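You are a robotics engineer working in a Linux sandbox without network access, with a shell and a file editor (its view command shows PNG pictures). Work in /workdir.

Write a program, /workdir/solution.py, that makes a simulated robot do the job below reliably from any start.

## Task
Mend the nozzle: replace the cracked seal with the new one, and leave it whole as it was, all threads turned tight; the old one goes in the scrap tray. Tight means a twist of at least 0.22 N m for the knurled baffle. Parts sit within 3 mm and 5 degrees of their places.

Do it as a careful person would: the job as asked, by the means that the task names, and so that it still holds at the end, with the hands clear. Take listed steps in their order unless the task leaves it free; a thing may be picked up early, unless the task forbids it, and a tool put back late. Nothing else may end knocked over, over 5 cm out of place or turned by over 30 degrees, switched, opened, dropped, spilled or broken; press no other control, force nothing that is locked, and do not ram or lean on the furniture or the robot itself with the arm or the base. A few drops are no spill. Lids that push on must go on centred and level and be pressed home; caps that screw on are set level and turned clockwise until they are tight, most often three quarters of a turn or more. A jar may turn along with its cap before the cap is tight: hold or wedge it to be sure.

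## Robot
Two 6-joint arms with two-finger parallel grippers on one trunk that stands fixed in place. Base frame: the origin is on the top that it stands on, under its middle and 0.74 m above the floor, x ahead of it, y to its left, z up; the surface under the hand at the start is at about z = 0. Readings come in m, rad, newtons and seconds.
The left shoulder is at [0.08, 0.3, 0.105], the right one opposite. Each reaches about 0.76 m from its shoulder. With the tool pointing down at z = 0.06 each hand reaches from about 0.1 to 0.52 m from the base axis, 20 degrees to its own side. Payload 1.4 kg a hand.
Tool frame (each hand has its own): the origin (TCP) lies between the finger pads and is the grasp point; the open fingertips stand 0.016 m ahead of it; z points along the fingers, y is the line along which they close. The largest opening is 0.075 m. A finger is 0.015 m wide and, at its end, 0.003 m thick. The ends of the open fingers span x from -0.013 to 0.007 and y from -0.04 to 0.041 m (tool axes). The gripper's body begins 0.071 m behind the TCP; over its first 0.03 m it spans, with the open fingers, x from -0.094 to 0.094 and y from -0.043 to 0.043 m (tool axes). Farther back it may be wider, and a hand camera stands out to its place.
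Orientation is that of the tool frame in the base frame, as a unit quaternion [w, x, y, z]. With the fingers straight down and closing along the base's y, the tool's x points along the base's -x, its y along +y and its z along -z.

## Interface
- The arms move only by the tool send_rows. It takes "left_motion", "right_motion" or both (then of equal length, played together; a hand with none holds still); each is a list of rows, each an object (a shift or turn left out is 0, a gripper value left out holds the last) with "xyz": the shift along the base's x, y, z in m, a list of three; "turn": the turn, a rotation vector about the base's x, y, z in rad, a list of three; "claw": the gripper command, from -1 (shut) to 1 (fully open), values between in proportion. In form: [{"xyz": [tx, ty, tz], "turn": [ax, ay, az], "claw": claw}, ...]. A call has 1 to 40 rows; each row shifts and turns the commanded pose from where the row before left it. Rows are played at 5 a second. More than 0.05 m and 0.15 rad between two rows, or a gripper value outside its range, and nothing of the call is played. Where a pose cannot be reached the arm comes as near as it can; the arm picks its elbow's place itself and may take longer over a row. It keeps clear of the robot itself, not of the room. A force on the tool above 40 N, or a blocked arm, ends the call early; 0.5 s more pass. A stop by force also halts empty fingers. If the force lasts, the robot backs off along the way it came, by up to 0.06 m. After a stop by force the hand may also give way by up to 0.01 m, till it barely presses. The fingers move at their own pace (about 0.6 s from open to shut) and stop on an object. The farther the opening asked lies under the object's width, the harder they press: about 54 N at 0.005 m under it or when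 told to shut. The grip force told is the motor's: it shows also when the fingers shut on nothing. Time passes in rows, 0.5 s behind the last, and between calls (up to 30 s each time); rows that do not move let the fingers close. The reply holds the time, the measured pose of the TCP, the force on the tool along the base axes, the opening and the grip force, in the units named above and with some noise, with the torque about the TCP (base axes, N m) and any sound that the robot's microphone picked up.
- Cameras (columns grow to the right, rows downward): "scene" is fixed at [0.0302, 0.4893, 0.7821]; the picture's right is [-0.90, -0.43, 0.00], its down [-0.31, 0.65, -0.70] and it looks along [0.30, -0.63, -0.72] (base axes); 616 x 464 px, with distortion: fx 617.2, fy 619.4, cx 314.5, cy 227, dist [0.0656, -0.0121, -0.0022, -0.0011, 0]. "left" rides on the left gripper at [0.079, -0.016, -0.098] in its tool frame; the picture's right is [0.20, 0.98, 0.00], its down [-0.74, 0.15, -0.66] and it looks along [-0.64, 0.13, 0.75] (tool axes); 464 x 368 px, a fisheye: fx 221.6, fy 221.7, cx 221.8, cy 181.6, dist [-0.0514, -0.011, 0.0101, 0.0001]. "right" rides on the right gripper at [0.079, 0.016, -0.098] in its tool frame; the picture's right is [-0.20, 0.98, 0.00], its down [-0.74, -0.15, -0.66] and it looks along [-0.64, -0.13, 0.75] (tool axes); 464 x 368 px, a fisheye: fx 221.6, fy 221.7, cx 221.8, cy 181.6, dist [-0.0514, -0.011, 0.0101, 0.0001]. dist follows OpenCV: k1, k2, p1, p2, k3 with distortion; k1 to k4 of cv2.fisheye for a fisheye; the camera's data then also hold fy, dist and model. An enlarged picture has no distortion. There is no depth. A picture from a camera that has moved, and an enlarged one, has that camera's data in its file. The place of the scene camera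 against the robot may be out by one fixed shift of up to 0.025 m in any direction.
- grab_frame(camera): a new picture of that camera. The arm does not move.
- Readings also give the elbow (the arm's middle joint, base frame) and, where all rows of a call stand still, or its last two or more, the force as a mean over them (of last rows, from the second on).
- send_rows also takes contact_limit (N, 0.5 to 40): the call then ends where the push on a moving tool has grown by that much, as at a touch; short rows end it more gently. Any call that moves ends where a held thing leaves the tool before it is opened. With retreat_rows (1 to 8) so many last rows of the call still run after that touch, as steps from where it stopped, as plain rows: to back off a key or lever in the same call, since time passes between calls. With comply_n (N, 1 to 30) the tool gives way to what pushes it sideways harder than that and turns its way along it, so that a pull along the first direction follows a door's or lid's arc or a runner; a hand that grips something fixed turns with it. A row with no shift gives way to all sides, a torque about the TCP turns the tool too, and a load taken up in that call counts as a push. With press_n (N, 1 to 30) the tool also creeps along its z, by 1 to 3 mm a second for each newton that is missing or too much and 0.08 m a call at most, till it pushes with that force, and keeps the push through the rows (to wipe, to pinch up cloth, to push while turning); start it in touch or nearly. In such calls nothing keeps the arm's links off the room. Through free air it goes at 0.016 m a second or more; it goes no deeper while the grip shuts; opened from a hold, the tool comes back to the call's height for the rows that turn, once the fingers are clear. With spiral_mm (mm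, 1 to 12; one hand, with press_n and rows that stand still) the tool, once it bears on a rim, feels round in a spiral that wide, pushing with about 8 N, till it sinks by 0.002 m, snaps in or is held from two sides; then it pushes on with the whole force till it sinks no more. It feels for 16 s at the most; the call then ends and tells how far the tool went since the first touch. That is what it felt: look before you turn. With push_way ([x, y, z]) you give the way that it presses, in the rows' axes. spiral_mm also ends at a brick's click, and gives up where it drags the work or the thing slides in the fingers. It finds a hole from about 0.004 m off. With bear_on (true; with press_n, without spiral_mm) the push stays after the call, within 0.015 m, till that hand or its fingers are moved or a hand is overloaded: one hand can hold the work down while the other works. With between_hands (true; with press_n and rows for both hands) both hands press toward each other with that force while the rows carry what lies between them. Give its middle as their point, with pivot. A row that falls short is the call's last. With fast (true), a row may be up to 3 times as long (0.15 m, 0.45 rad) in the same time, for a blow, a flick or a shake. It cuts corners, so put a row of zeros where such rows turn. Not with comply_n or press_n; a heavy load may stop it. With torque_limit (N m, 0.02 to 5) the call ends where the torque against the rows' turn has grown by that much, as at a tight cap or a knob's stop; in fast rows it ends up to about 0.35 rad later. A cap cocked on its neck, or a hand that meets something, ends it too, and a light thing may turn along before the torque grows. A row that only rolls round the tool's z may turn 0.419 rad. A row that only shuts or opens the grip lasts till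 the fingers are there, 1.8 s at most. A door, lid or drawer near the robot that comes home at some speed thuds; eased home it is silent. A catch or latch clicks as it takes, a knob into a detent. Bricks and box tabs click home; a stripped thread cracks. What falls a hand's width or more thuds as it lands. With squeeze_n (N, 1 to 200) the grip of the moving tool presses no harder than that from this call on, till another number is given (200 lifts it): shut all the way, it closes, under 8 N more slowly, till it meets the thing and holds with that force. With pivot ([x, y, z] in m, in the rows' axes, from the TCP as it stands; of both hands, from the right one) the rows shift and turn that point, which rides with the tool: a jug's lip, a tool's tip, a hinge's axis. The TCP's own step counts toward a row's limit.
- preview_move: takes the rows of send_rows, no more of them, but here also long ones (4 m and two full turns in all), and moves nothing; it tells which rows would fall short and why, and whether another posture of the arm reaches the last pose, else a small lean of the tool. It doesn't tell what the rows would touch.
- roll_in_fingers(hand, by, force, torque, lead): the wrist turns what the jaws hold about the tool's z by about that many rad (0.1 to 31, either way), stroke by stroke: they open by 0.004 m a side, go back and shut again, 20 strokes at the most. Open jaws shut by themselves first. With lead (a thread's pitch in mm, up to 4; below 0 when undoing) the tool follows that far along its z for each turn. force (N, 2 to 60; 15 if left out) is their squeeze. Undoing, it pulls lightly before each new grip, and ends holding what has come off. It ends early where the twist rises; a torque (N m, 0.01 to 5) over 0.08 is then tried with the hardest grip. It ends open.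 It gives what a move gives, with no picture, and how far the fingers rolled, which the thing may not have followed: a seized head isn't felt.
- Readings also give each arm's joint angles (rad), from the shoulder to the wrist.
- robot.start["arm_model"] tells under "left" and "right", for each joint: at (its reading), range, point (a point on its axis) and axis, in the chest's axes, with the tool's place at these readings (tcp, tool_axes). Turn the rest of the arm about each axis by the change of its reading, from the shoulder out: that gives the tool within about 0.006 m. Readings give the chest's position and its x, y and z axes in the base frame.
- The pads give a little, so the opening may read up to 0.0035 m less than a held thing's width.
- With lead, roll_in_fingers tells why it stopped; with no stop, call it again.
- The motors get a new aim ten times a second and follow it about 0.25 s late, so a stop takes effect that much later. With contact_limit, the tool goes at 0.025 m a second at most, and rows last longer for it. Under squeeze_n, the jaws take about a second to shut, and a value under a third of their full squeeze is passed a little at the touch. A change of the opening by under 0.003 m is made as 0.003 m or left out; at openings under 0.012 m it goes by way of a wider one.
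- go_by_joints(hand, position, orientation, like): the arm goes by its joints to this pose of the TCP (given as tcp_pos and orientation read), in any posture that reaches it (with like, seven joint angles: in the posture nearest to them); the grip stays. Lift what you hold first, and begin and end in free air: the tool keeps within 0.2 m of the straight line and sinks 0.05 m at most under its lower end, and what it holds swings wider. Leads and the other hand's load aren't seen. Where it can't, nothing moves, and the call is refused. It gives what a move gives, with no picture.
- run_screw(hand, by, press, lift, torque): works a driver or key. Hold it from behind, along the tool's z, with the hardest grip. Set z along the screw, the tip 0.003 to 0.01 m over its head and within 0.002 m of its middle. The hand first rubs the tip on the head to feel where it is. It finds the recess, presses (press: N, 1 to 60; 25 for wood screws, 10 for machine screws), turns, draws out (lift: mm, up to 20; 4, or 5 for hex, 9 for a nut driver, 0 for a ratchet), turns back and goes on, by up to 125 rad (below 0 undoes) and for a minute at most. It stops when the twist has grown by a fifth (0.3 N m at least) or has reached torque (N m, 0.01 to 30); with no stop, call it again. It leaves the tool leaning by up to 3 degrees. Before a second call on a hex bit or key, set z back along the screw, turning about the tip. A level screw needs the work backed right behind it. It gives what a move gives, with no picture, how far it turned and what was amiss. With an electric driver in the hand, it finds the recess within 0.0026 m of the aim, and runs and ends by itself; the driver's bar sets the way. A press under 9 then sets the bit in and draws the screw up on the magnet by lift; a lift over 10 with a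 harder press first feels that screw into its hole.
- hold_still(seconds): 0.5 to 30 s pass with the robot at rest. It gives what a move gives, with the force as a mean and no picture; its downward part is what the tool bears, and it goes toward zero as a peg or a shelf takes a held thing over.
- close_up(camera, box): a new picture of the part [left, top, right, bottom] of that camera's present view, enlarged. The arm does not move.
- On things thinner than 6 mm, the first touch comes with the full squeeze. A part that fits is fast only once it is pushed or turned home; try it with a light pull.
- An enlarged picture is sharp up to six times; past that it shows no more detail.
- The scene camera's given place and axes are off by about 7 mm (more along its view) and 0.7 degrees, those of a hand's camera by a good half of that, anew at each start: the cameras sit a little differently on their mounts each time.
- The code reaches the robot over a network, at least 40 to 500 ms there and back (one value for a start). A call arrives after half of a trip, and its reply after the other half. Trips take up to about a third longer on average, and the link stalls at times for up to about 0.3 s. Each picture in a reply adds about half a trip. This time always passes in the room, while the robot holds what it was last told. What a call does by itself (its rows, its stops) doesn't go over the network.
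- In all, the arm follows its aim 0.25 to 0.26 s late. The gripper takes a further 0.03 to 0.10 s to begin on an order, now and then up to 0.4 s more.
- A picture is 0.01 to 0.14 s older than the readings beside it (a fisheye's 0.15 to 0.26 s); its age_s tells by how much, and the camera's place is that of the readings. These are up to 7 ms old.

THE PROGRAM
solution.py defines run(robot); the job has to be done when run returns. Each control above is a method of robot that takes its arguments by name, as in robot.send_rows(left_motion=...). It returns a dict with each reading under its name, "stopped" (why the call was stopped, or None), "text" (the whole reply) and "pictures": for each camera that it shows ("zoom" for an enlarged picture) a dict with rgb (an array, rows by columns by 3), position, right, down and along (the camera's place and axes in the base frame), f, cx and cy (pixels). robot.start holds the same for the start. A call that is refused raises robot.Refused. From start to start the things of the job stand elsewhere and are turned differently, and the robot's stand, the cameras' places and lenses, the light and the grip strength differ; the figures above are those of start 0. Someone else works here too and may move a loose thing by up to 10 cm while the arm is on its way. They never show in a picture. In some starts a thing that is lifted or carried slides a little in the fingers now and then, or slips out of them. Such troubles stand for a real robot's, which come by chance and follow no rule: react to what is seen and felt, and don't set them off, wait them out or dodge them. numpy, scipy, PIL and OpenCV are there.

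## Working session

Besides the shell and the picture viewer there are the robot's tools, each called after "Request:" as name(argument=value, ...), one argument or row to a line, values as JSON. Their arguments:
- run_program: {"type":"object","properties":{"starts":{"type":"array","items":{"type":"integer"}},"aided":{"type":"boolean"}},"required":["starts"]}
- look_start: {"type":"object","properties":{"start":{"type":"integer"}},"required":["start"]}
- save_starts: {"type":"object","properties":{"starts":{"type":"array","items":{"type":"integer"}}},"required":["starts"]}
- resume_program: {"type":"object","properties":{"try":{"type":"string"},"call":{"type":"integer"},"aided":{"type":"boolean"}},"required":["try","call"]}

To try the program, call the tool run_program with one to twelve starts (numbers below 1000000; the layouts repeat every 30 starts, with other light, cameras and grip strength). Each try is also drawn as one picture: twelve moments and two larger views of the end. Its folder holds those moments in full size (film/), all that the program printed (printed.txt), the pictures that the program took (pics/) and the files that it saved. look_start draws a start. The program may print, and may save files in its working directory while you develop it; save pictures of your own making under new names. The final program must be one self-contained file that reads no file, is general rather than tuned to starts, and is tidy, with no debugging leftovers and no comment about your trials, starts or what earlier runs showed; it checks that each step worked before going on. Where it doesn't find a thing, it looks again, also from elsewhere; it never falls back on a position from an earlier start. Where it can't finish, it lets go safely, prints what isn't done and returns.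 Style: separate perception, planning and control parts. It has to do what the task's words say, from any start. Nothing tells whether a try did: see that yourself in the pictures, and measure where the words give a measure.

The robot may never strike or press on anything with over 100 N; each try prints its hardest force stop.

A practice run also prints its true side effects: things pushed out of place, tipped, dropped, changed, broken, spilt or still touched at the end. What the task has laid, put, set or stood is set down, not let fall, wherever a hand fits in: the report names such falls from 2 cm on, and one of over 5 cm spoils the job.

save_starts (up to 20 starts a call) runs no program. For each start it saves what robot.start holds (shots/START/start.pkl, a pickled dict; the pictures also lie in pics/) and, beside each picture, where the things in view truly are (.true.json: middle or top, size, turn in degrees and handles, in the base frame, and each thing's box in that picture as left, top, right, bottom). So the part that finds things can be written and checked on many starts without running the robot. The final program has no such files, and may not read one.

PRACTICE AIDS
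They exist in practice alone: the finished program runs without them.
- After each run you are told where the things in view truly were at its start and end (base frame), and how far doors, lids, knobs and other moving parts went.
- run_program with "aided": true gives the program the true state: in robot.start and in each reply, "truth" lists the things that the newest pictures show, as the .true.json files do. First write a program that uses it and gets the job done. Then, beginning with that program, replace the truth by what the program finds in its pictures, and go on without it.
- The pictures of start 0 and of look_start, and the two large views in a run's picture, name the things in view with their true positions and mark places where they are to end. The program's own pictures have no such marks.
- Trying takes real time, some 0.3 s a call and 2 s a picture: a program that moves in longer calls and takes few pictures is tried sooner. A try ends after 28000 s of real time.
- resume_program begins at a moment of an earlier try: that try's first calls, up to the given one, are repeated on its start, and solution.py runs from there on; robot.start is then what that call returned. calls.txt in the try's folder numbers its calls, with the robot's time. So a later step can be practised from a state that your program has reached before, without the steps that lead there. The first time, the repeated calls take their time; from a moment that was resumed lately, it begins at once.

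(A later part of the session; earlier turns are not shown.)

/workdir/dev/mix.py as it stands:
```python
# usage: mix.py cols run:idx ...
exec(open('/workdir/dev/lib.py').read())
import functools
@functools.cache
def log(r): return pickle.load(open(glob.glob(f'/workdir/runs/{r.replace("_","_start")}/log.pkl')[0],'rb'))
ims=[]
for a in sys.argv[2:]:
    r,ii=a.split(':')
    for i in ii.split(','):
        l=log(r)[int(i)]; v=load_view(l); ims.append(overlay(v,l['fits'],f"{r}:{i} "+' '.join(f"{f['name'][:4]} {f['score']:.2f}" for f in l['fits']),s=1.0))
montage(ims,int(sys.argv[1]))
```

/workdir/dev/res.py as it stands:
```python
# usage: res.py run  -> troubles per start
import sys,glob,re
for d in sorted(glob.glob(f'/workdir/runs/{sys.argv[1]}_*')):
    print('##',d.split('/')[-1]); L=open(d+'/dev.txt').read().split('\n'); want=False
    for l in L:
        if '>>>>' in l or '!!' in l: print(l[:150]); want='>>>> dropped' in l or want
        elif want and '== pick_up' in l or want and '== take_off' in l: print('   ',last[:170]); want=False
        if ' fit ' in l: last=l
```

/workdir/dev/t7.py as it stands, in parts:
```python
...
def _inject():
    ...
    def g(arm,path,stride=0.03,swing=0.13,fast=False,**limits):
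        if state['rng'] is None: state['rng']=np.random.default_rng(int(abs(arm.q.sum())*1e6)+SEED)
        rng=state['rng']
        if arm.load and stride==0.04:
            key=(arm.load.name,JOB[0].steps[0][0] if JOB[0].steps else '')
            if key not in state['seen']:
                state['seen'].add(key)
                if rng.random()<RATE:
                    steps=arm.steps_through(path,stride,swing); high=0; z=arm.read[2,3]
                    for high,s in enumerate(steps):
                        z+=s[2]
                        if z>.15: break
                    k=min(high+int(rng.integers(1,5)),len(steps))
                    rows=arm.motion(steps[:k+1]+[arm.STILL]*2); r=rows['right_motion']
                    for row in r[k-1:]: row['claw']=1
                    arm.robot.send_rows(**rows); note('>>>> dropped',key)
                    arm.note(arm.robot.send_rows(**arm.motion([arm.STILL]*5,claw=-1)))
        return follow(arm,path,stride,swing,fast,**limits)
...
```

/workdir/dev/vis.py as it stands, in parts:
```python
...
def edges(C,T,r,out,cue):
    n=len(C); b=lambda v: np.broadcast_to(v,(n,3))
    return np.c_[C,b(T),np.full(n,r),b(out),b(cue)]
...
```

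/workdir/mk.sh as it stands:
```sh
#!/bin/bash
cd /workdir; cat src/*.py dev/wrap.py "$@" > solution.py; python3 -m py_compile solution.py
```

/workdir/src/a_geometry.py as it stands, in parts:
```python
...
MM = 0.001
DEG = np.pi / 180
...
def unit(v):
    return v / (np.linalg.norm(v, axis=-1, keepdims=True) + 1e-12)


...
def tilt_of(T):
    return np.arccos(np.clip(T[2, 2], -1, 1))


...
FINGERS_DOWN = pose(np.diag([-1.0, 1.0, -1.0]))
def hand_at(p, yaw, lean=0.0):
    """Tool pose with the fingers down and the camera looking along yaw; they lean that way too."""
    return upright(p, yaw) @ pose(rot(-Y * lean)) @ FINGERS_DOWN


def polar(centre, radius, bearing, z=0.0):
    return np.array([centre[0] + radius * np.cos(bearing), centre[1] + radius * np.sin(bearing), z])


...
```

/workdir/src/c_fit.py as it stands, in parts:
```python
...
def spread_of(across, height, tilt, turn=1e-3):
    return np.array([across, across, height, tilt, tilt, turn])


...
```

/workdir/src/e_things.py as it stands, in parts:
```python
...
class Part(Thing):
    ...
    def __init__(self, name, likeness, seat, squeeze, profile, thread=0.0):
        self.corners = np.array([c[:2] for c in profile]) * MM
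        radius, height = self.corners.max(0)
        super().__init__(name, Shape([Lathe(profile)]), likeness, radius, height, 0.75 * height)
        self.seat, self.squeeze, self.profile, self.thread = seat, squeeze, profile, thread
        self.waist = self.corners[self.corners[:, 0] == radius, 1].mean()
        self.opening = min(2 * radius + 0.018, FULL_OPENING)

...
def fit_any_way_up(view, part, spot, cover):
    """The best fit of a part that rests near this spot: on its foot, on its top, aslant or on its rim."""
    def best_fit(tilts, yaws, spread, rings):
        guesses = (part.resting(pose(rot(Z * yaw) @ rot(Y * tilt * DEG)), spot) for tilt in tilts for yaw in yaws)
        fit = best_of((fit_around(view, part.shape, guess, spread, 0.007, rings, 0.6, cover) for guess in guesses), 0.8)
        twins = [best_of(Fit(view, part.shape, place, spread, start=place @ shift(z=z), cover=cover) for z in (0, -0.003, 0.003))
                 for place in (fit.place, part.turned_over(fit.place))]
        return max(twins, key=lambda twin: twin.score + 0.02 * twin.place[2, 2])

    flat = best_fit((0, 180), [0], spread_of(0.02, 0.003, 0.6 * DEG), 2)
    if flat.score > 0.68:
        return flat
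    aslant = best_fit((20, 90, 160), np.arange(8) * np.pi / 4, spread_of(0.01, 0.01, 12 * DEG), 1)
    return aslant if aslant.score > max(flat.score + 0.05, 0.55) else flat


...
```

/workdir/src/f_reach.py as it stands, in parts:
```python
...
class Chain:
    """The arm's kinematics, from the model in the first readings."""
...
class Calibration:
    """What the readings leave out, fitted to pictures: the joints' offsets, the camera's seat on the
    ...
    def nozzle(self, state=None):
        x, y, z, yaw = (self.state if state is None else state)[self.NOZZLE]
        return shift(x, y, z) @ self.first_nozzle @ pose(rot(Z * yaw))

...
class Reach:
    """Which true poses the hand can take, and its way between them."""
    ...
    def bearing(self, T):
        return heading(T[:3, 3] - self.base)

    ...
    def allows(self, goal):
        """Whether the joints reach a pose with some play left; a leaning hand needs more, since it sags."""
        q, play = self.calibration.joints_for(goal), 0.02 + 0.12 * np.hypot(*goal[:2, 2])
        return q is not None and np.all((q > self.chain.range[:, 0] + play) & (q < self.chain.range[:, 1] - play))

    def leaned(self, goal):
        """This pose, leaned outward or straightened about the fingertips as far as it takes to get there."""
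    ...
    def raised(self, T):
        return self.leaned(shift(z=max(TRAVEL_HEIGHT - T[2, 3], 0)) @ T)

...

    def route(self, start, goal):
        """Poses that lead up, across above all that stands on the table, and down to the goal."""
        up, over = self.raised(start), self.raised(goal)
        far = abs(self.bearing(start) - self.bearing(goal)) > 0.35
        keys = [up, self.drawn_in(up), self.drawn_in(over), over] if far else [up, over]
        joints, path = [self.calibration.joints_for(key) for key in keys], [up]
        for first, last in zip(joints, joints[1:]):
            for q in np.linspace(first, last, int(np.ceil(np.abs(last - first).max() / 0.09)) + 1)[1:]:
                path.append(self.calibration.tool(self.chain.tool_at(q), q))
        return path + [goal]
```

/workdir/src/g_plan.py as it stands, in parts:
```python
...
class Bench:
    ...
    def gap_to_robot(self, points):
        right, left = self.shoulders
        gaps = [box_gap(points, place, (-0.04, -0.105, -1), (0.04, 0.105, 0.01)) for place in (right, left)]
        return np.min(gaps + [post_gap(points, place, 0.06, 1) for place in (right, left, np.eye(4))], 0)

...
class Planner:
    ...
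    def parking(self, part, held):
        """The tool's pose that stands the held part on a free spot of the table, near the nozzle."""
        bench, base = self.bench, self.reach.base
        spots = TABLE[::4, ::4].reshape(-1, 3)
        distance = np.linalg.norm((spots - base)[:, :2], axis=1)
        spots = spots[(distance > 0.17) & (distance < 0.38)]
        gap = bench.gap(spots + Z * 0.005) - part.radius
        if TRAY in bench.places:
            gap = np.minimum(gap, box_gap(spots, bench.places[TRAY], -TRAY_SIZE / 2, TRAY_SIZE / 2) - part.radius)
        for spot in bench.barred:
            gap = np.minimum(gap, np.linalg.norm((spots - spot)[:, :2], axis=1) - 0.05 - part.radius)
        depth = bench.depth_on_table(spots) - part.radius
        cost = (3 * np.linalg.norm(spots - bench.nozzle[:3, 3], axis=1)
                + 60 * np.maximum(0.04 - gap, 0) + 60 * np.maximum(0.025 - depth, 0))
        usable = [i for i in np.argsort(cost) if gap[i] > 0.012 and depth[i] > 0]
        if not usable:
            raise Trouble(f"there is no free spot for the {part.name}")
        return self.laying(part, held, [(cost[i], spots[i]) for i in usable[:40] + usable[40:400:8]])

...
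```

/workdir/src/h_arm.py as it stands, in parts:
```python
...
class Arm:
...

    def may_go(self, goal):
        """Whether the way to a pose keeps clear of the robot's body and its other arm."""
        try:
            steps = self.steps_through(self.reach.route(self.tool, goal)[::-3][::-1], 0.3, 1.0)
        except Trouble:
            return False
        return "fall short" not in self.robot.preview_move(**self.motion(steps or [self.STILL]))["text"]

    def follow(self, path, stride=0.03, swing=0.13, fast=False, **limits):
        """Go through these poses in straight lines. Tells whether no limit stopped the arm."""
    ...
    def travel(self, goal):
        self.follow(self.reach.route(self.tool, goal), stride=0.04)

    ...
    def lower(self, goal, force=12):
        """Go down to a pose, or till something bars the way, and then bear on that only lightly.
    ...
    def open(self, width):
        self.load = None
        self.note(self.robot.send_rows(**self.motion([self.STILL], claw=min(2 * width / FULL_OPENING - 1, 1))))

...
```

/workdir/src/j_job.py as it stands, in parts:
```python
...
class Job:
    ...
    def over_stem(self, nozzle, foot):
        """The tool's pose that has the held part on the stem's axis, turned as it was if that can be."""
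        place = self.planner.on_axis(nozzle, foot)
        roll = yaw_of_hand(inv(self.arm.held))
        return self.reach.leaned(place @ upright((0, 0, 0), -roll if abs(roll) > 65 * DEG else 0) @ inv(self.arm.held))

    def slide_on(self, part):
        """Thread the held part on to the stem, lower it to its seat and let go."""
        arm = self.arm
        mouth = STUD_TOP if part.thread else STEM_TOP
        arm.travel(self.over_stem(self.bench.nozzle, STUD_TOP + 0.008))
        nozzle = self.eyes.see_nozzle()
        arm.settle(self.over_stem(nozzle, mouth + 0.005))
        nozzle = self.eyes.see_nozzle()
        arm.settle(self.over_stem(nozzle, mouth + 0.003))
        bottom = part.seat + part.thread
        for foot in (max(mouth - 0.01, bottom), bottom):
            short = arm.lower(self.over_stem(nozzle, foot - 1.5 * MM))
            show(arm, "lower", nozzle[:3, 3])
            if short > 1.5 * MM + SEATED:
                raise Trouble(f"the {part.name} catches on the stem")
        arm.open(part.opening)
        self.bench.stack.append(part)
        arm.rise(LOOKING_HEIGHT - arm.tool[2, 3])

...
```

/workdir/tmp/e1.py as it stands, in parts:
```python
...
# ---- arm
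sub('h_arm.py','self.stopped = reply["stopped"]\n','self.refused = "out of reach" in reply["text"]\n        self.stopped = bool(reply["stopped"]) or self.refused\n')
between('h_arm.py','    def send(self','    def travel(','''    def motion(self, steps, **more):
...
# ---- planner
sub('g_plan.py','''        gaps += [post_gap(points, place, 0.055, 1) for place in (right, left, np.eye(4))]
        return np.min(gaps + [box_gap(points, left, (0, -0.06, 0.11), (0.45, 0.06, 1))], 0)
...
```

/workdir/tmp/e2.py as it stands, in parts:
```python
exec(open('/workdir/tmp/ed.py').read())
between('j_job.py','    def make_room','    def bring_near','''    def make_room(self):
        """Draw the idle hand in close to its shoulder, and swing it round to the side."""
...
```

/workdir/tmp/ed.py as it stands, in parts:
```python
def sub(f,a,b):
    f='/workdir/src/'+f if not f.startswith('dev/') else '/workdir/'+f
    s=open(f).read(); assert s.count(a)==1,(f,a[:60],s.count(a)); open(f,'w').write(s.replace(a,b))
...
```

View /workdir/tmp/a.png

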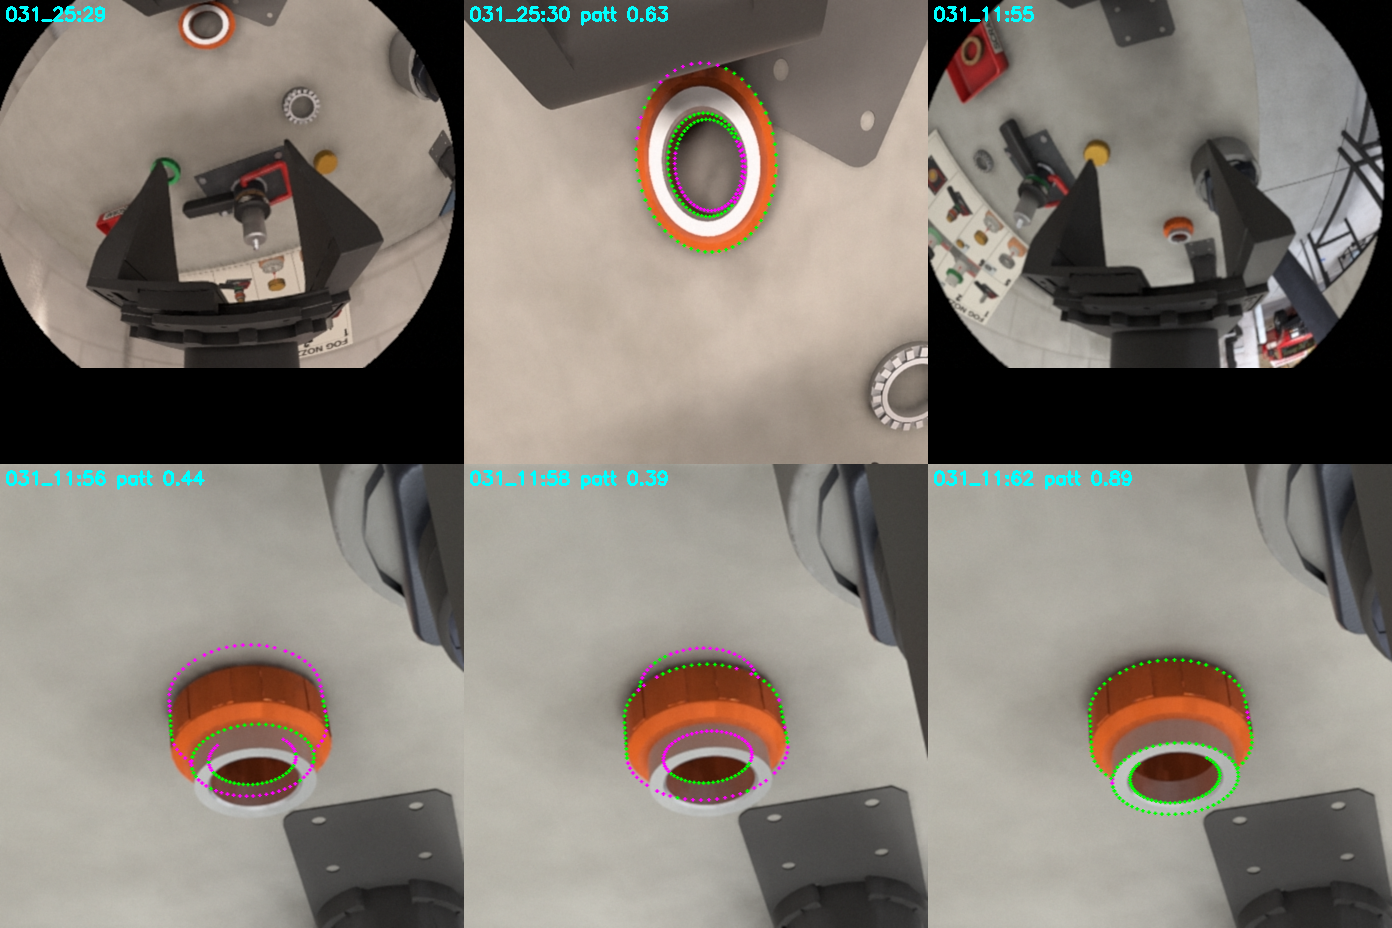

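```bash
cd /workdir && cat > tmp/e.py <<'EOF'
exec(open('/workdir/tmp/ed.py').read())
sub('e_things.py','radius, height, 0.75 * height)','radius, height, 0.6 * height)')
sub('e_things.py','spread_of(0.02, 0.003, 0.6 * DEG), 2)','spread_of(0.02, 0.002, 0.6 * DEG), 3)')
sub('e_things.py','0.007, rings, 0.6, cover)','0.007, rings, 0.7, cover)')
sub('f_reach.py','''    def route(self, start, goal):
        """Poses that lead up, across above all that stands on the table, and down to the goal."""
        up, over = self.raised(start), self.raised(goal)
        far = abs(self.bearing(start) - self.bearing(goal)) > 0.35
''','''    def route(self, start, goal, direct=False):
        """Poses that lead up, across above all that stands on the table, and down to the goal.
        For a wide swing the hand is drawn in, to keep it off what stands tall farther out."""
        up, over = self.raised(start), self.raised(goal)
        far = abs(self.bearing(start) - self.bearing(goal)) > (1.0 if direct else 0.35)
''')
sub('h_arm.py','self.reach.route(self.tool, goal)[::-3]','self.route(goal)[::-3]')
sub('h_arm.py','''        self.follow(self.reach.route(self.tool, goal), stride=0.04)''','''        self.follow(self.route(goal), stride=0.025 if self.load else 0.04)''')
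sub('h_arm.py','''    def may_go(self''','''    def route(self, goal):
        return self.reach.route(self.tool, goal, direct=self.load is not None)

    def may_go(self''')
sub('g_plan.py','(distance < 0.38)]','(distance < 0.44)]')
sub('g_plan.py','''        cost = (3 * np.linalg.norm(spots - bench.nozzle[:3, 3], axis=1)
''','''        cost = (3 * np.linalg.norm(spots - bench.nozzle[:3, 3], axis=1) + 5 * np.maximum(0.2 - bench.gap_to_robot(spots), 0)
''')
sub('g_plan.py','''on a free spot of the table, near the nozzle."""''','''on a free spot of the table: near the nozzle, and
        well away from the robot's body and the table's edges."""''')
sub('j_job.py','''        for foot in (max(mouth - 0.01, bottom), bottom):
            short = arm.lower(self.over_stem(nozzle, foot - 1.5 * MM))''','''        for foot, force in ((max(mouth - 0.01, bottom), 12), (bottom, 12 if part.thread else 18)):
            short = arm.lower(self.over_stem(nozzle, foot - 1.5 * MM), force)''')
sub('dev/t7.py','arm.load and stride==0.04','arm.load and stride==0.025')
sub('dev/t7.py','''                    for row in r[k-1:]: row['claw']=1
                    arm.robot.send_rows(**rows);''','''                    ax=unit(np.r_[rng.normal(size=2),0])
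                    for row in r[max(k-2,0):k+1]: row['turn']=list(np.array(row['turn'])*.3+ax*.2)
                    for row in r[k:]: row['claw']=1
                    arm.robot.send_rows(**rows,fast=True);''')
EOF
python3 tmp/e.py && cat > tmp/p.py <<'EOF'
RATE=0.3; SEED=0
EOF
./mk.sh tmp/p.py dev/t7.py && cat > tmp/env.py <<'EOF'
exec(open('/workdir/dev/lib.py').read())
st=pickle.load(open('/workdir/shots/0/start.pkl','rb')) if glob.glob('/workdir/shots/0/start.pkl') else pickle.load(open(sorted(glob.glob('/workdir/shots/*/start.pkl'))[0],'rb'))
ch=Chain(st,'right'); r=Reach(Calibration(ch,ch.home,np.eye(4)))
for z in (.017,.04,.07,.1,.13,.163):
    ok=[R for R in np.arange(.08,.6,.01) if r.allows(hand_at(polar(r.base,R,.5,z),.5))]
    print(z,ok and (round(ok[0],2),round(ok[-1],2)), [round(tilt_of(r.leaned(hand_at(polar(r.base,R,.5,z),.5))@FINGERS_DOWN)/DEG) for R in (.4,.44,.5,.55,.6,.65)])
EOF
python3 tmp/env.py
```

```text
0.017 (np.float64(0.08), np.float64(0.46)) [0, 0, 8, 18, 30, 42]
0.04 (np.float64(0.08), np.float64(0.45)) [0, 0, 9, 21, 33, 42]
0.07 (np.float64(0.08), np.float64(0.43)) [0, 2, 12, 24, 33, 45]
0.1 (np.float64(0.08), np.float64(0.4)) [0, 6, 15, 27, 36, 48]
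0.13 (np.float64(0.08), np.float64(0.37)) [5, 9, 21, 30, 39, 48]
0.163 (np.float64(0.15), np.float64(0.3)) [10, 15, 24, 33, 42, 54]
```

```bash
cd /workdir && sed -i 's/(distance < 0.44)\]/(distance < 0.42)]/' src/g_plan.py && ./mk.sh tmp/p.py dev/t7.py
```

```text
(no output)
```

Request:
run_program(
  starts=[1,2,3,5,9,25],
  aided=true,
)

```text
start 1: the program ran to its end; ended at 695 s after 370 calls; force stops 0; side effects: none; picture: runs/032_start1/film.png
truly, at the start (base frame, m): new seal middle [0.228, -0.201, 0.006], turned 118.0 degrees; flow ring middle [0.315, -0.131, 0.054], turned -45.0 degrees; pattern sleeve middle [0.315, -0.131, 0.078], turned -45.0 degrees; toothed ring middle [0.315, -0.131, 0.1], turned -45.0 degrees; knurled baffle middle [0.315, -0.131, 0.114], turned -45.0 degrees; cracked seal middle [0.315, -0.131, 0.042], turned -45.0 degrees; scrap tray top [0.488, -0.297, 0.004], turned -45.0 degrees; scrap tray middle [0.488, -0.297, 0.015], turned -45.0 degrees; leaflet middle [0.479, 0.11, 0.133], turned -60.0 degrees
truly, at the end (base frame, m): new seal middle [0.314, -0.131, 0.041], turned 153.0 degrees; flow ring middle [0.314, -0.131, 0.054], turned -44.0 degrees; pattern sleeve middle [0.315, -0.131, 0.078], turned -44.0 degrees; toothed ring middle [0.315, -0.131, 0.1], turned -44.0 degrees; knurled baffle middle [0.315, -0.131, 0.114], turned -40.0 degrees; cracked seal middle [0.489, -0.296, 0.01], turned -47.0 degrees; scrap tray top [0.488, -0.297, 0.004], turned -45.0 degrees; scrap tray middle [0.488, -0.297, 0.015], turned -45.0 degrees
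Trying to put on the knurled baffle: the knurled baffle is not between the fingers.
The nozzle is mended.
calls 370 pics 82 sim 695 cpu 81

start 2: the program ran to its end; ended at 756 s after 418 calls; force stops 0; side effects: none; picture: runs/032_start2/film.png
truly, at the start (base frame, m): new seal middle [0.267, 0.148, 0.006], turned -107.0 degrees; flow ring middle [0.28, -0.065, 0.054], turned -90.0 degrees; pattern sleeve middle [0.28, -0.065, 0.078], turned -90.0 degrees; toothed ring middle [0.28, -0.065, 0.1], turned -90.0 degrees; knurled baffle middle [0.28, -0.065, 0.114], turned -90.0 degrees; cracked seal middle [0.28, -0.065, 0.042], turned -90.0 degrees; scrap tray top [0.285, -0.305, 0.004], turned -90.0 degrees; scrap tray middle [0.285, -0.305, 0.015], turned -90.0 degrees; leaflet middle [0.501, 0.031, 0.133], turned -101.0 degrees
truly, at the end (base frame, m): new seal middle [0.28, -0.066, 0.042], turned -60.0 degrees; flow ring middle [0.281, -0.065, 0.054], turned -90.0 degrees; pattern sleeve middle [0.281, -0.065, 0.078], turned -92.0 degrees; toothed ring middle [0.28, -0.066, 0.1], turned -34.0 degrees; knurled baffle middle [0.28, -0.065, 0.114], turned 163.0 degrees; cracked seal middle [0.284, -0.313, 0.01], turned -136.0 degrees; scrap tray top [0.284, -0.313, 0.004], turned -90.0 degrees; scrap tray middle [0.284, -0.313, 0.015], turned -90.0 degrees; gauge rest middle [0.325, 0.8, 0.01], turned -90.0 degrees; leaflet middle [0.501, 0.031, 0.133], turned -101.0 degrees
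Trying to put on the toothed ring: the toothed ring is no longer where it was.
Trying to put on the knurled baffle: the knurled baffle is not between the fingers.
The nozzle is mended.
calls 418 pics 88 sim 756 cpu 110

start 3: the program ran to its end; ended at 631 s after 341 calls; force stops 0; side effects: none; picture: runs/032_start3/film.png
truly, at the start (base frame, m): new seal middle [0.161, 0.118, 0.006], turned 2.0 degrees; flow ring middle [0.315, -0.131, 0.054], turned -45.0 degrees; pattern sleeve middle [0.315, -0.131, 0.078], turned -45.0 degrees; toothed ring middle [0.315, -0.131, 0.1], turned -45.0 degrees; knurled baffle middle [0.315, -0.131, 0.114], turned -45.0 degrees; cracked seal middle [0.315, -0.131, 0.042], turned -45.0 degrees; scrap tray top [0.488, -0.297, 0.004], turned -45.0 degrees; scrap tray middle [0.488, -0.297, 0.015], turned -45.0 degrees; leaflet middle [0.476, -0.007, 0.133], turned -43.0 degrees
truly, at the end (base frame, m): new seal middle [0.315, -0.131, 0.041], turned 36.0 degrees; flow ring middle [0.314, -0.131, 0.054], turned -45.0 degrees; pattern sleeve middle [0.315, -0.13, 0.078], turned -46.0 degrees; toothed ring middle [0.175, -0.081, 0.006], turned -27.0 degrees; knurled baffle middle [0.325, -0.276, 0.008], turned -108.0 degrees; cracked seal middle [0.487, -0.297, 0.01], turned -47.0 degrees; scrap tray top [0.488, -0.297, 0.004], turned -45.0 degrees; scrap tray middle [0.488, -0.297, 0.015], turned -45.0 degrees; gauge rest middle [-0.265, 0.513, 0.01], turned -45.0 degrees; leaflet middle [0.476, -0.007, 0.133], turned -43.0 degrees
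Trying to put on the toothed ring: the toothed ring is no longer where it was.
Trying to put on the toothed ring: the toothed ring is not where it was set down.
Trying to put on the toothed ring: there is no room for the hand with the toothed ring.
Trying to put on the toothed ring: there is no room for the hand with the toothed ring.
Trying to put on the toothed ring: there is no room for the hand with the toothed ring.
Trying to put on the toothed ring: there is no room for the hand with the toothed ring.
Stopped: no way was found to put on the toothed ring. Not done: put on the toothed ring; put on the knurled baffle; turn the baffle tight; see that the cracked seal is still in the tray.
calls 341 pics 79 sim 630 cpu 97

start 5: the program ran to its end; ended at 596 s after 271 calls; force stops 0; side effects: none; picture: runs/032_start5/film.png
truly, at the start (base frame, m): new seal middle [0.262, 0.13, 0.006], turned 153.0 degrees; flow ring middle [0.23, -0.115, 0.054], turned -90.0 degrees; pattern sleeve middle [0.23, -0.115, 0.078], turned -90.0 degrees; toothed ring middle [0.23, -0.115, 0.1], turned -90.0 degrees; knurled baffle middle [0.23, -0.115, 0.114], turned -90.0 degrees; scrap tray top [0.235, -0.355, 0.004], turned -90.0 degrees; scrap tray middle [0.235, -0.355, 0.015], turned -90.0 degrees; leaflet middle [0.542, -0.044, 0.133], turned -81.0 degrees
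truly, at the end (base frame, m): new seal middle [0.262, 0.13, 0.006], turned 153.0 degrees; flow ring middle [0.23, -0.115, 0.055], turned -90.0 degrees; toothed ring middle [0.268, 0.023, 0.006], turned -75.0 degrees; knurled baffle middle [0.349, -0.132, 0.008], turned -149.0 degrees; cracked seal middle [0.23, -0.115, 0.042], turned -90.0 degrees; scrap tray top [0.235, -0.355, 0.004], turned -90.0 degrees; scrap tray middle [0.235, -0.355, 0.015], turned -90.0 degrees; gauge rest middle [0.275, 0.75, 0.01], turned -90.0 degrees; leaflet middle [0.543, -0.044, 0.133], turned -81.0 degrees
Trying to take off the pattern sleeve: the pattern sleeve is not between the fingers.
Trying to take off the pattern sleeve: the pattern sleeve was not found.
Trying to take off the pattern sleeve: the pattern sleeve was not found.
Trying to take off the pattern sleeve: the pattern sleeve was not found.
Trying to take off the pattern sleeve: the pattern sleeve was not found.
Trying to take off the pattern sleeve: the pattern sleeve was not found.
Stopped: no way was found to take off the pattern sleeve. Not done: take off the pattern sleeve; take off the flow ring; put the cracked seal in the scrap tray; put on the new seal; put on the flow ring; put on the pattern sleeve; put on the toothed ring; put on the knurled baffle; turn the baffle tight; see that the cracked seal is still in the tray.
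calls 271 pics 84 sim 596 cpu 117

start 9: the program ran to its end; ended at 846 s after 435 calls; force stops 0; side effects: none; picture: runs/032_start9/film.png
truly, at the start (base frame, m): new seal middle [0.115, -0.064, 0.006], turned 129.0 degrees; flow ring middle [0.23, -0.115, 0.054], turned -90.0 degrees; pattern sleeve middle [0.23, -0.115, 0.078], turned -90.0 degrees; toothed ring middle [0.23, -0.115, 0.1], turned -90.0 degrees; knurled baffle middle [0.23, -0.115, 0.114], turned -90.0 degrees; cracked seal middle [0.23, -0.115, 0.042], turned -90.0 degrees; scrap tray top [0.235, -0.355, 0.004], turned -90.0 degrees; scrap tray middle [0.235, -0.355, 0.015], turned -90.0 degrees; leaflet middle [0.514, -0.057, 0.133], turned -106.0 degrees
truly, at the end (base frame, m): new seal middle [0.231, -0.115, 0.041], turned 179.0 degrees; flow ring middle [0.231, -0.115, 0.054], turned -89.0 degrees; pattern sleeve middle [0.23, -0.116, 0.078], turned -89.0 degrees; toothed ring middle [0.229, -0.116, 0.1], turned -149.0 degrees; knurled baffle middle [0.23, -0.115, 0.114], turned -170.0 degrees; cracked seal middle [0.23, -0.364, 0.01], turned -136.0 degrees; scrap tray top [0.234, -0.361, 0.004], turned -90.0 degrees; scrap tray middle [0.234, -0.361, 0.015], turned -90.0 degrees; gauge rest middle [0.275, 0.75, 0.01], turned -90.0 degrees; leaflet middle [0.514, -0.057, 0.133], turned -106.0 degrees
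Trying to bring the new seal within easy reach: the new seal is no longer where it was.
Trying to put on the toothed ring: the toothed ring is not between the fingers.
The nozzle is mended.
calls 435 pics 95 sim 846 cpu 116

start 25: the program ran to its end; ended at 715 s after 312 calls; force stops 0; side effects: none; picture: runs/032_start25/film.png
truly, at the start (base frame, m): new seal middle [0.331, -0.258, 0.006], turned -111.0 degrees; flow ring middle [0.315, -0.131, 0.054], turned -45.0 degrees; pattern sleeve middle [0.315, -0.131, 0.078], turned -45.0 degrees; toothed ring middle [0.315, -0.131, 0.1], turned -45.0 degrees; knurled baffle middle [0.315, -0.131, 0.114], turned -45.0 degrees; cracked seal middle [0.315, -0.131, 0.042], turned -45.0 degrees; scrap tray top [0.488, -0.297, 0.004], turned -45.0 degrees; scrap tray middle [0.488, -0.297, 0.015], turned -45.0 degrees; leaflet middle [0.598, 0.048, 0.133], turned -44.0 degrees
truly, at the end (base frame, m): new seal middle [0.331, -0.258, 0.006], turned -111.0 degrees; flow ring middle [0.18, -0.079, 0.008], turned 18.0 degrees; pattern sleeve middle [0.25, 0.065, 0.016], turned -18.0 degrees; toothed ring middle [0.382, -0.039, 0.006], turned -44.0 degrees; knurled baffle middle [0.254, -0.022, 0.008], turned -104.0 degrees; cracked seal middle [0.318, -0.135, 0.101], turned -45.0 degrees; scrap tray top [0.488, -0.297, 0.004], turned -45.0 degrees; scrap tray middle [0.488, -0.297, 0.015], turned -45.0 degrees
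Trying to take off the knurled baffle: the knurled baffle is not between the fingers.
Trying to take off the flow ring: the flow ring is not between the fingers.
Trying to put the cracked seal in the scrap tray: the cracked seal is not between the fingers.
Trying to put the cracked seal in the scrap tray: the cracked seal is no longer where it was.
Trying to put the cracked seal in the scrap tray: the cracked seal is no longer where it was.
Trying to put the cracked seal in the scrap tray: the cracked seal is no longer where it was.
Trying to put the cracked seal in the scrap tray: there is no room for the hand with the cracked seal.
Trying to put the cracked seal in the scrap tray: the cracked seal is no longer where it was.
Stopped: no way was found to put the cracked seal in the scrap tray. Not done: put the cracked seal in the scrap tray; put on the new seal; put on the flow ring; put on the pattern sleeve; put on the toothed ring; put on the knurled baffle; turn the baffle tight; see that the cracked seal is still in the tray.
calls 312 pics 95 sim 715 cpu 259
```

```bash
cd /workdir && python3 dev/res.py 032
```

```text
## 032_start1
[ 98  214.0] >>>> dropped ('toothed ring', 'take off the toothed ring')
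    [107  229.4]    fit #21 toothed ring 0.79 [ 322.3 -290.7   -0.4] tilt[0.5 0.5] yaw 0 T1 true[ 324. -289.    0.] yaw -78.0 tilt 0
[276  488.8] >>>> dropped ('knurled baffle', 'put on the knurled baffle')
[277  492.8] !! slide_on the knurled baffle is not between the fingers gap 0.0
    [288  519.9]    fit #69 knurled baffle 0.84 [244.1   5.6   2.5] tilt[ 0.  -0.3] yaw 0 T0 true[244.   3.   0.] yaw -52.0 tilt 0
## 032_start2
[159  298.2] >>>> dropped ('cracked seal', 'put the cracked seal in the scrap tray')
    [172  317.9]    fit #35 scrap tray 0.71 [ 281.2 -315.1   -0.9] tilt[-0.2  0.3] yaw -90 T0 true[ 284. -313.    0.] yaw -90.0 tilt 0
[252  438.4] !! pick_up the toothed ring is no longer where it was gap 0.0659
[302  518.3] >>>> dropped ('knurled baffle', 'put on the knurled baffle')
[303  522.6] !! slide_on the knurled baffle is not between the fingers gap 0.0
    [314  547.7]    fit #75 knurled baffle 0.82 [237.5  39.9   2.7] tilt[-0.  -0.3] yaw 0 T0 true[238.  38.   0.] yaw -108.0 tilt 0
## 032_start25
[ 82  178.0] >>>> dropped ('knurled baffle', 'take off the knurled baffle')
[ 83  182.6] !! set_down the knurled baffle is not between the fingers gap 0.0
    [ 93  210.0]    fit #22 knurled baffle 0.78 [ 201.8 -174.3   19.1] tilt[1.3 0.7] yaw 180 T179 true[ 201. -178.    0.] yaw 164.0 tilt 180
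[155  314.6] >>>> dropped ('pattern sleeve', 'take off the pattern sleeve')
    [163  329.0]    fit #35 pattern sleeve 0.92 [251.3  70.3   2.3] tilt[ 0.2 -0.3] yaw 60 T0 true[250.  65.   0.] yaw -18.0 tilt 0
[174  349.9] !! set_down the flow ring is not between the fingers gap 0.0387
[217  427.9] >>>> dropped ('cracked seal', 'put the cracked seal in the scrap tray')
[218  433.9] !! scrap the cracked seal is not between the fingers gap 0.0
    [232  465.3]    fit #59 cracked seal 0.62 [ 341.7 -117.    20.5] tilt[13.5 10.1] yaw -135 T163 true[ 318. -135.   82.] yaw -45.0 tilt 39
[236  483.2] !! pick_up the cracked seal is no longer where it was gap 0.0628
[254  538.2] !! pick_up the cracked seal is no longer where it was gap 0.0628
[272  594.0] !! pick_up the cracked seal is no longer where it was gap 0.0628
[291  656.9] !! pick_up there is no room for the hand with the cracked seal gap 0.0628
[310  707.6] !! pick_up the cracked seal is no longer where it was gap 0.0628
## 032_start3
[168  323.9] >>>> dropped ('cracked seal', 'put the cracked seal in the scrap tray')
    [179  341.1]    fit #40 scrap tray 0.72 [ 488.  -295.8   -2.3] tilt[0.9 1.5] yaw 136 T2 true[ 488. -297.    0.] yaw -45.0 tilt 0
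[217  402.4] >>>> dropped ('flow ring', 'put on the flow ring')
    [228  420.9]    fit #52 flow ring 0.43 [ 314.2 -131.9   52.9] tilt[-0.  -0.2] yaw -45 T0 true[ 314. -131.   47.] yaw -45.0 tilt 0
[256  458.5] !! pick_up the toothed ring is no longer where it was gap 0.0666
[319  575.3] !! set_down the toothed ring is not where it was set down gap 0.066
[330  613.1] !! pick_up there is no room for the hand with the toothed ring gap 0.066
[333  616.6] !! pick_up there is no room for the hand with the toothed ring gap 0.066
[336  620.2] !! pick_up there is no room for the hand with the toothed ring gap 0.066
[339  623.5] !! pick_up there is no room for the hand with the toothed ring gap 0.066
## 032_start5
[113  247.9] >>>> dropped ('pattern sleeve', 'take off the pattern sleeve')
[114  254.2] !! set_down the pattern sleeve is not between the fingers gap 0.0
[145  318.9] !! find the pattern sleeve was not found gap 0.075
[176  387.1] !! find the pattern sleeve was not found gap 0.075
[207  456.1] !! find the pattern sleeve was not found gap 0.075
[238  523.0] !! find the pattern sleeve was not found gap 0.075
[269  589.3] !! find the pattern sleeve was not found gap 0.075
## 032_start9
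[ 37   71.7] !! pick_up the new seal is no longer where it was gap 0.063
[ 93  219.0] >>>> dropped ('knurled baffle', 'take off the knurled baffle')
    [101  235.3]    fit #24 knurled baffle 0.62 [267.   12.7   9.1] tilt[-0.1 -0.2] yaw 59 T0 true[270.  14.   0.] yaw -134.0 tilt 0
[151  315.4] >>>> dropped ('flow ring', 'take off the flow ring')
    [161  335.9]    fit #37 scrap tray 0.63 [ 230.4 -362.3   -1.1] tilt[0.7 0.1] yaw -89 T1 true[ 235. -355.    0.] yaw -90.0 tilt 0
[220  434.6] >>>> dropped ('flow ring', 'put on the flow ring')
    [232  453.1]    fit #55 flow ring 0.43 [ 232.4 -120.4   51.3] tilt[-0.4 -0.2] yaw -90 T0 true[ 231. -115.   47.] yaw -89.0 tilt 0
[268  509.9] >>>> dropped ('toothed ring', 'put on the toothed ring')
[269  515.0] !! slide_on the toothed ring is not between the fingers gap 0.0
    [280  537.1]    fit #70 toothed ring 0.98 [379.4 -79.4  15.2] tilt[0.2 0.2] yaw 180 T180 true[380. -78.   0.] yaw -7.0 tilt 180
[363  671.3] >>>> dropped ('knurled baffle', 'put on the knurled baffle')
```

```bash
cd /workdir && awk '/no longer/{f=1} f' runs/032_start3/dev.txt | grep -v "nozzle 0\.\|preview" | cut -c1-165 | head -48; grep -B6 "no longer" runs/032_start3/dev.txt runs/032_start2/dev.txt | cut -c1-190
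```

```text
[256  458.5] !! pick_up the toothed ring is no longer where it was gap 0.0666
[256  458.5] == get_clear toothed ring
[258  462.8] == put_on toothed ring
[261  466.4]    fit #61 toothed ring 0.22 [ 313.8 -132.2   98.2] tilt[ 0.3 -0.1] yaw -45 T0 true[220. -36.   0.] yaw -23.0 tilt 0
[262  466.4]    fit #62 toothed ring 0.57 [ 302.9 -135.9  115.9] tilt[-0.2 -0. ] yaw -180 T180 true[220. -36.   0.] yaw -23.0 tilt 0
[263  466.4] == find toothed ring
[267  484.7]    fit #65 toothed ring 0.86 [216.7 -36.6  12.6] tilt[0.  0.4] yaw 180 T180 true[220. -36.   0.] yaw -23.0 tilt 0
[267  484.7] == pick_up toothed ring
[269  488.1]    plan 504 cpu 0.1 [216.7 -41.8  18. ] tilt[ -0.  -44.1] yaw 90
[271  491.9]    fit #66 toothed ring 0.46 [223.6 -21.6  13.3] tilt[-0.4 -0.2] yaw 180 T180 true[220. -36.   0.] yaw -23.0 tilt 0
[273  494.6]    fit #67 toothed ring 0.47 [216.1 -31.8  15.9] tilt[-0.3  0.2] yaw 180 T180 true[220. -36.   0.] yaw -23.0 tilt 0
[275  498.1] short 1.5  p[216.7 -36.7  22.9] tilt[ 0.3 44.4] yaw 89.8 f[-1.3 -0.6  2.2] tq[-0.09  0.01 -0.02] gap 66.6 gf 0.1
[280  504.6] grip       p[215.1 -36.6  21.3] tilt[-0.6 44. ] yaw 90.2 f[-2.3 -0.4 -0.3] tq[0.1  0.02 0.02] gap 47.1 gf 18.3
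[282  506.6]    fit #68 toothed ring 0.84 [213.  -44.4  51.8] tilt[-1.1 -4.6] yaw -180 T175 true[218. -38.  37.] yaw -23.0 tilt 1
[282  506.6]    held [-9.8  0.9  0.2] tilt[-46.6   0.4] yaw 90
[282  506.6] == put_aside toothed ring
[283  506.6]    fit #69 toothed ring 0.82 [212.8 -46.4  52.2] tilt[-1.2 -5. ] yaw -180 T175 true[218. -38.  37.] yaw -23.0 tilt 1
[283  506.6]    held [-10.8   0.9   2. ] tilt[-46.8   0.5] yaw 89
[283  506.6] == set_down toothed ring
[284  506.6]    plan 7800 cpu 0.4 [221.7 -11.1  17.5] tilt[-14.3  24.8] yaw 120
[284  506.6] == regrip toothed ring
[292  523.5] short 4.7  p[215.7   0.6  20.8] tilt[ 11.5 -21.2] yaw 118.1 f[0.9 0.5 1.1] tq[-0.09 -0.02  0.  ] gap 45.9 gf 17.2
[297  531.0] grip       p[222.4 -14.1  33.1] tilt[-4.9  8.7] yaw 119.7 f[2.6 4.3 2.6] tq[-0.03  0.04  0.  ] gap 46.2 gf 21.5
[299  533.0]    fit #70 toothed ring 0.37 [220.5 -11.7  63.1] tilt[ 28.2 -49.9] yaw -150 T91 true[227. -18.  31.] yaw 29.0 tilt 90
[299  533.0]    held [ 5.9 -0.2 -7.1] tilt[-57.3   2. ] yaw 88
[300  533.0] == regrip toothed ring
[301  533.0]    plan 13 cpu 0.1 [227.  -25.6  28.7] tilt[-15.2 -24.3] yaw 58
[304  546.0]    stop send_rows {'fast': False, 'contact_limit': 12} ['stopped in row 8 (right hand): the force on the tool changed'] z 0.0327 f [-1.3, -2.8, 0.1] gap
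[305  547.6]    stop send_rows {'fast': False, 'contact_limit': 12} ['stopped in row 3 (right hand): the force on the tool changed'] z 0.0325 f [0.1, 0.3, 2.3] gap 0
[305  547.6] short 5.2  p[226.3 -25.   32.4] tilt[-0.4 -0.3] yaw 60.1 f[0.1 0.3 2.3] tq[ 0.05 -0.01 -0.02] gap 46.2 gf 21.7 stopped in row 3 (right hand): the force 
[309  553.7] grip       p[227.1 -26.3  29.9] tilt[15.5 24.5] yaw 57.5 f[-2.3 -1.4  0. ] tq[-0.03 -0.02 -0.03] gap 46.2 gf 18.0
[311  555.8]    fit #71 toothed ring 0.55 [228.6 -23.6  64.6] tilt[-29.1 -49.3] yaw 149 T91 true[228. -31.  32.] yaw -31.0 tilt 90
[311  555.8]    held [-1.2  0.1 -4. ] tilt[-49.7  -1.7] yaw 92
[312  555.8]    plan 6600 cpu 0.4 [171.  -78.8  15. ] tilt[14.3 24.8] yaw 60
[315  570.0]    stop send_rows {'fast': False, 'contact_limit': 12} ['stopped in row 8 (right hand): the force on the tool changed'] z 0.0217 f [1.6, 2.9, -1.2] gap 
[316  571.8]    stop send_rows {'fast': False, 'contact_limit': 12} ['stopped in row 4 (right hand): the force on the tool changed'] z 0.0213 f [-1.1, -1.2, 1.2] gap
[316  571.8] short 10.0 p[168.2 -81.3  20.9] tilt[-15.  -25.4] yaw 59.9 f[-1.1 -1.2  1.2] tq[0.08 0.01 0.01] gap 46.2 gf 18.4 stopped in row 4 (right hand): the forc
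[319  575.3]    fit #72 toothed ring 0.27 [170.6 -81.4   7.4] tilt[0.1 0. ] yaw 151 T0 true[175. -81.   0.] yaw -27.0 tilt 180
[319  575.3] !! set_down the toothed ring is not where it was set down gap 0.066
[319  575.3] == get_clear toothed ring
[321  581.9] == put_on toothed ring
[324  585.4]    fit #74 toothed ring 0.24 [ 312.1 -132.8   94.2] tilt[-0.9 -0.2] yaw -45 T1 true[175. -81.   0.] yaw -27.0 tilt 180
[325  585.4]    fit #75 toothed ring 0.58 [ 319.2 -125.2   96.6] tilt[-14.  -15.5] yaw 90 T159 true[175. -81.   0.] yaw -27.0 tilt 180
[326  585.4] == find toothed ring
[329  607.4]    fit #78 toothed ring 0.94 [-50.1 397.1  -5.5] tilt[-19.2  18.6] yaw 90 T28 true[175. -81.   0.] yaw -27.0 tilt 180
[329  607.4] == pick_up toothed ring
[330  613.1] !! pick_up there is no room for the hand with the toothed ring gap 0.066
[330  613.1] == get_clear toothed ring
runs/032_start3/dev.txt-[248  447.7] lower      p[ 0.8  0.3 88.8] tilt[0.4 0.7] yaw 33.8 f[-0.1  0.3  1.3] tq[ 0.    0.   -0.02] gap 55.8 gf 18.9
runs/032_start3/dev.txt-[252  453.1]    fit #58 nozzle 0.72 [ 313.9 -131.5   -0.6] tilt[-0.  0.] yaw -45 T0 
runs/032_start3/dev.txt-[252  453.1]    fit #58 pattern sleeve 0.86 [ 314.1 -130.4   60.7] tilt[ 0.4 -0.1] yaw -45 T0 true[ 315. -130.   62.] yaw -46.0 tilt 0
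runs/032_start3/dev.txt-[252  453.1] == put_on toothed ring
runs/032_start3/dev.txt-[252  453.1] == pick_up toothed ring
runs/032_start3/dev.txt-[256  458.5]    fit #59 toothed ring 0.29 [218.9 -31.6   2.3] tilt[0.3 0.2] yaw 60 T0 true[220. -36.   0.] yaw -23.0 tilt 0
runs/032_start3/dev.txt:[256  458.5] !! pick_up the toothed ring is no longer where it was gap 0.0666
--
runs/032_start2/dev.txt-[244  426.8] lower      p[ 0.6  0.7 87.2] tilt[-0.5  0.2] yaw 46.6 f[0.1 0.  0.8] tq[-0.05  0.03 -0.08] gap 54.7 gf 17.3
runs/032_start2/dev.txt-[248  432.0]    fit #53 nozzle 0.64 [278.7 -65.    0.8] tilt[ 0.1 -0. ] yaw -90 T0 
runs/032_start2/dev.txt-[248  432.0]    fit #53 pattern sleeve 0.96 [279.7 -64.6  62.1] tilt[0.2 0.5] yaw -90 T1 true[281. -64.  62.] yaw -89.0 tilt 0
runs/032_start2/dev.txt-[248  432.0] == put_on toothed ring
runs/032_start2/dev.txt-[248  432.0] == pick_up toothed ring
runs/032_start2/dev.txt-[252  438.4]    fit #54 toothed ring 0.29 [159.5 -77.7   2.8] tilt[0.1 0.1] yaw 59 T0 true[158. -84.   0.] yaw -76.0 tilt 0
runs/032_start2/dev.txt:[252  438.4] !! pick_up the toothed ring is no longer where it was gap 0.0659
```

```bash
cd /workdir && python3 dev/mix.py 3 032_3:59,65,66,68,78,62; grep -h "fit .*toothed" runs/032_start{2,3}/dev.txt | cut -c1-150 | head -24
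```

```text
[ 90  195.7]    fit #17 toothed ring 0.74 [279.2 -64.3  92.4] tilt[0.5 0.1] yaw -89 T1 true[280. -65.  94.] yaw -90.0 tilt 0
[ 96  203.6]    fit #19 toothed ring 0.80 [280.6 -62.2 127.1] tilt[-0.7 -0.7] yaw 47 T1 true[282. -63. 125.] yaw -90.0 tilt 1
[104  216.2]    fit #20 toothed ring 0.85 [155.8 -84.    2.2] tilt[0.3 0.1] yaw 59 T0 true[158. -84.   0.] yaw -76.0 tilt 0
[252  438.4]    fit #54 toothed ring 0.29 [159.5 -77.7   2.8] tilt[0.1 0.1] yaw 59 T0 true[158. -84.   0.] yaw -76.0 tilt 0
[257  444.8]    fit #56 toothed ring 0.27 [277.2 -67.3  98. ] tilt[-0.7 -0.1] yaw -90 T1 true[158. -84.   0.] yaw -76.0 tilt 0
[258  444.8]    fit #57 toothed ring 0.50 [268.6 -72.  117.5] tilt[0.1 0. ] yaw 180 T180 true[158. -84.   0.] yaw -76.0 tilt 0
[263  460.8]    fit #60 toothed ring 0.79 [157.7 -82.4   0.8] tilt[-0.1 -0.2] yaw 0 T0 true[158. -84.   0.] yaw -76.0 tilt 0
[267  464.4]    fit #61 toothed ring 0.83 [158.8 -81.1   0.8] tilt[-0.  -0.3] yaw 0 T0 true[158. -84.   0.] yaw -76.0 tilt 0
[269  466.3]    fit #62 toothed ring 0.86 [156.8 -83.7   1.1] tilt[0.3 0. ] yaw 0 T0 true[158. -84.   0.] yaw -76.0 tilt 0
[275  474.6]    fit #63 toothed ring 0.69 [157.6 -82.3  39.8] tilt[ 0.  -0.6] yaw -0 T1 true[160. -82.  37.] yaw -76.0 tilt 1
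[277  483.0]    fit #64 toothed ring 0.83 [277.1 -64.2 129.1] tilt[ 0.2 -0.1] yaw 46 T0 true[276. -64. 128.] yaw -29.0 tilt 0
[280  485.6]    fit #65 toothed ring 0.85 [282.6 -64.1 108.2] tilt[ 0.3 -0. ] yaw 47 T0 true[282. -64. 106.] yaw -29.0 tilt 1
[288  497.4]    fit #66 toothed ring 0.72 [280.  -66.   92.5] tilt[0.4 0.2] yaw -90 T0 true[281. -66.  94.] yaw -29.0 tilt 0
[104  223.9]    fit #22 toothed ring 0.76 [ 315.5 -131.5   91.4] tilt[0.5 0.3] yaw -45 T1 true[ 316. -130.   94.] yaw -48.0 tilt 0
[110  231.5]    fit #24 toothed ring 0.83 [ 315.  -132.7  125.1] tilt[-0.2  0.1] yaw 33 T0 true[ 317. -131.  125.] yaw -50.0 tilt 0
[119  246.3]    fit #25 toothed ring 0.83 [215.4 -37.7   2.4] tilt[0.3 0. ] yaw 60 T0 true[220. -36.   0.] yaw -23.0 tilt 0
[256  458.5]    fit #59 toothed ring 0.29 [218.9 -31.6   2.3] tilt[0.3 0.2] yaw 60 T0 true[220. -36.   0.] yaw -23.0 tilt 0
[261  466.4]    fit #61 toothed ring 0.22 [ 313.8 -132.2   98.2] tilt[ 0.3 -0.1] yaw -45 T0 true[220. -36.   0.] yaw -23.0 tilt 0
[262  466.4]    fit #62 toothed ring 0.57 [ 302.9 -135.9  115.9] tilt[-0.2 -0. ] yaw -180 T180 true[220. -36.   0.] yaw -23.0 tilt 0
[267  484.7]    fit #65 toothed ring 0.86 [216.7 -36.6  12.6] tilt[0.  0.4] yaw 180 T180 true[220. -36.   0.] yaw -23.0 tilt 0
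[271  491.9]    fit #66 toothed ring 0.46 [223.6 -21.6  13.3] tilt[-0.4 -0.2] yaw 180 T180 true[220. -36.   0.] yaw -23.0 tilt 0
[273  494.6]    fit #67 toothed ring 0.47 [216.1 -31.8  15.9] tilt[-0.3  0.2] yaw 180 T180 true[220. -36.   0.] yaw -23.0 tilt 0
[282  506.6]    fit #68 toothed ring 0.84 [213.  -44.4  51.8] tilt[-1.1 -4.6] yaw -180 T175 true[218. -38.  37.] yaw -23.0 tilt 1
[283  506.6]    fit #69 toothed ring 0.82 [212.8 -46.4  52.2] tilt[-1.2 -5. ] yaw -180 T175 true[218. -38.  37.] yaw -23.0 tilt 1
```

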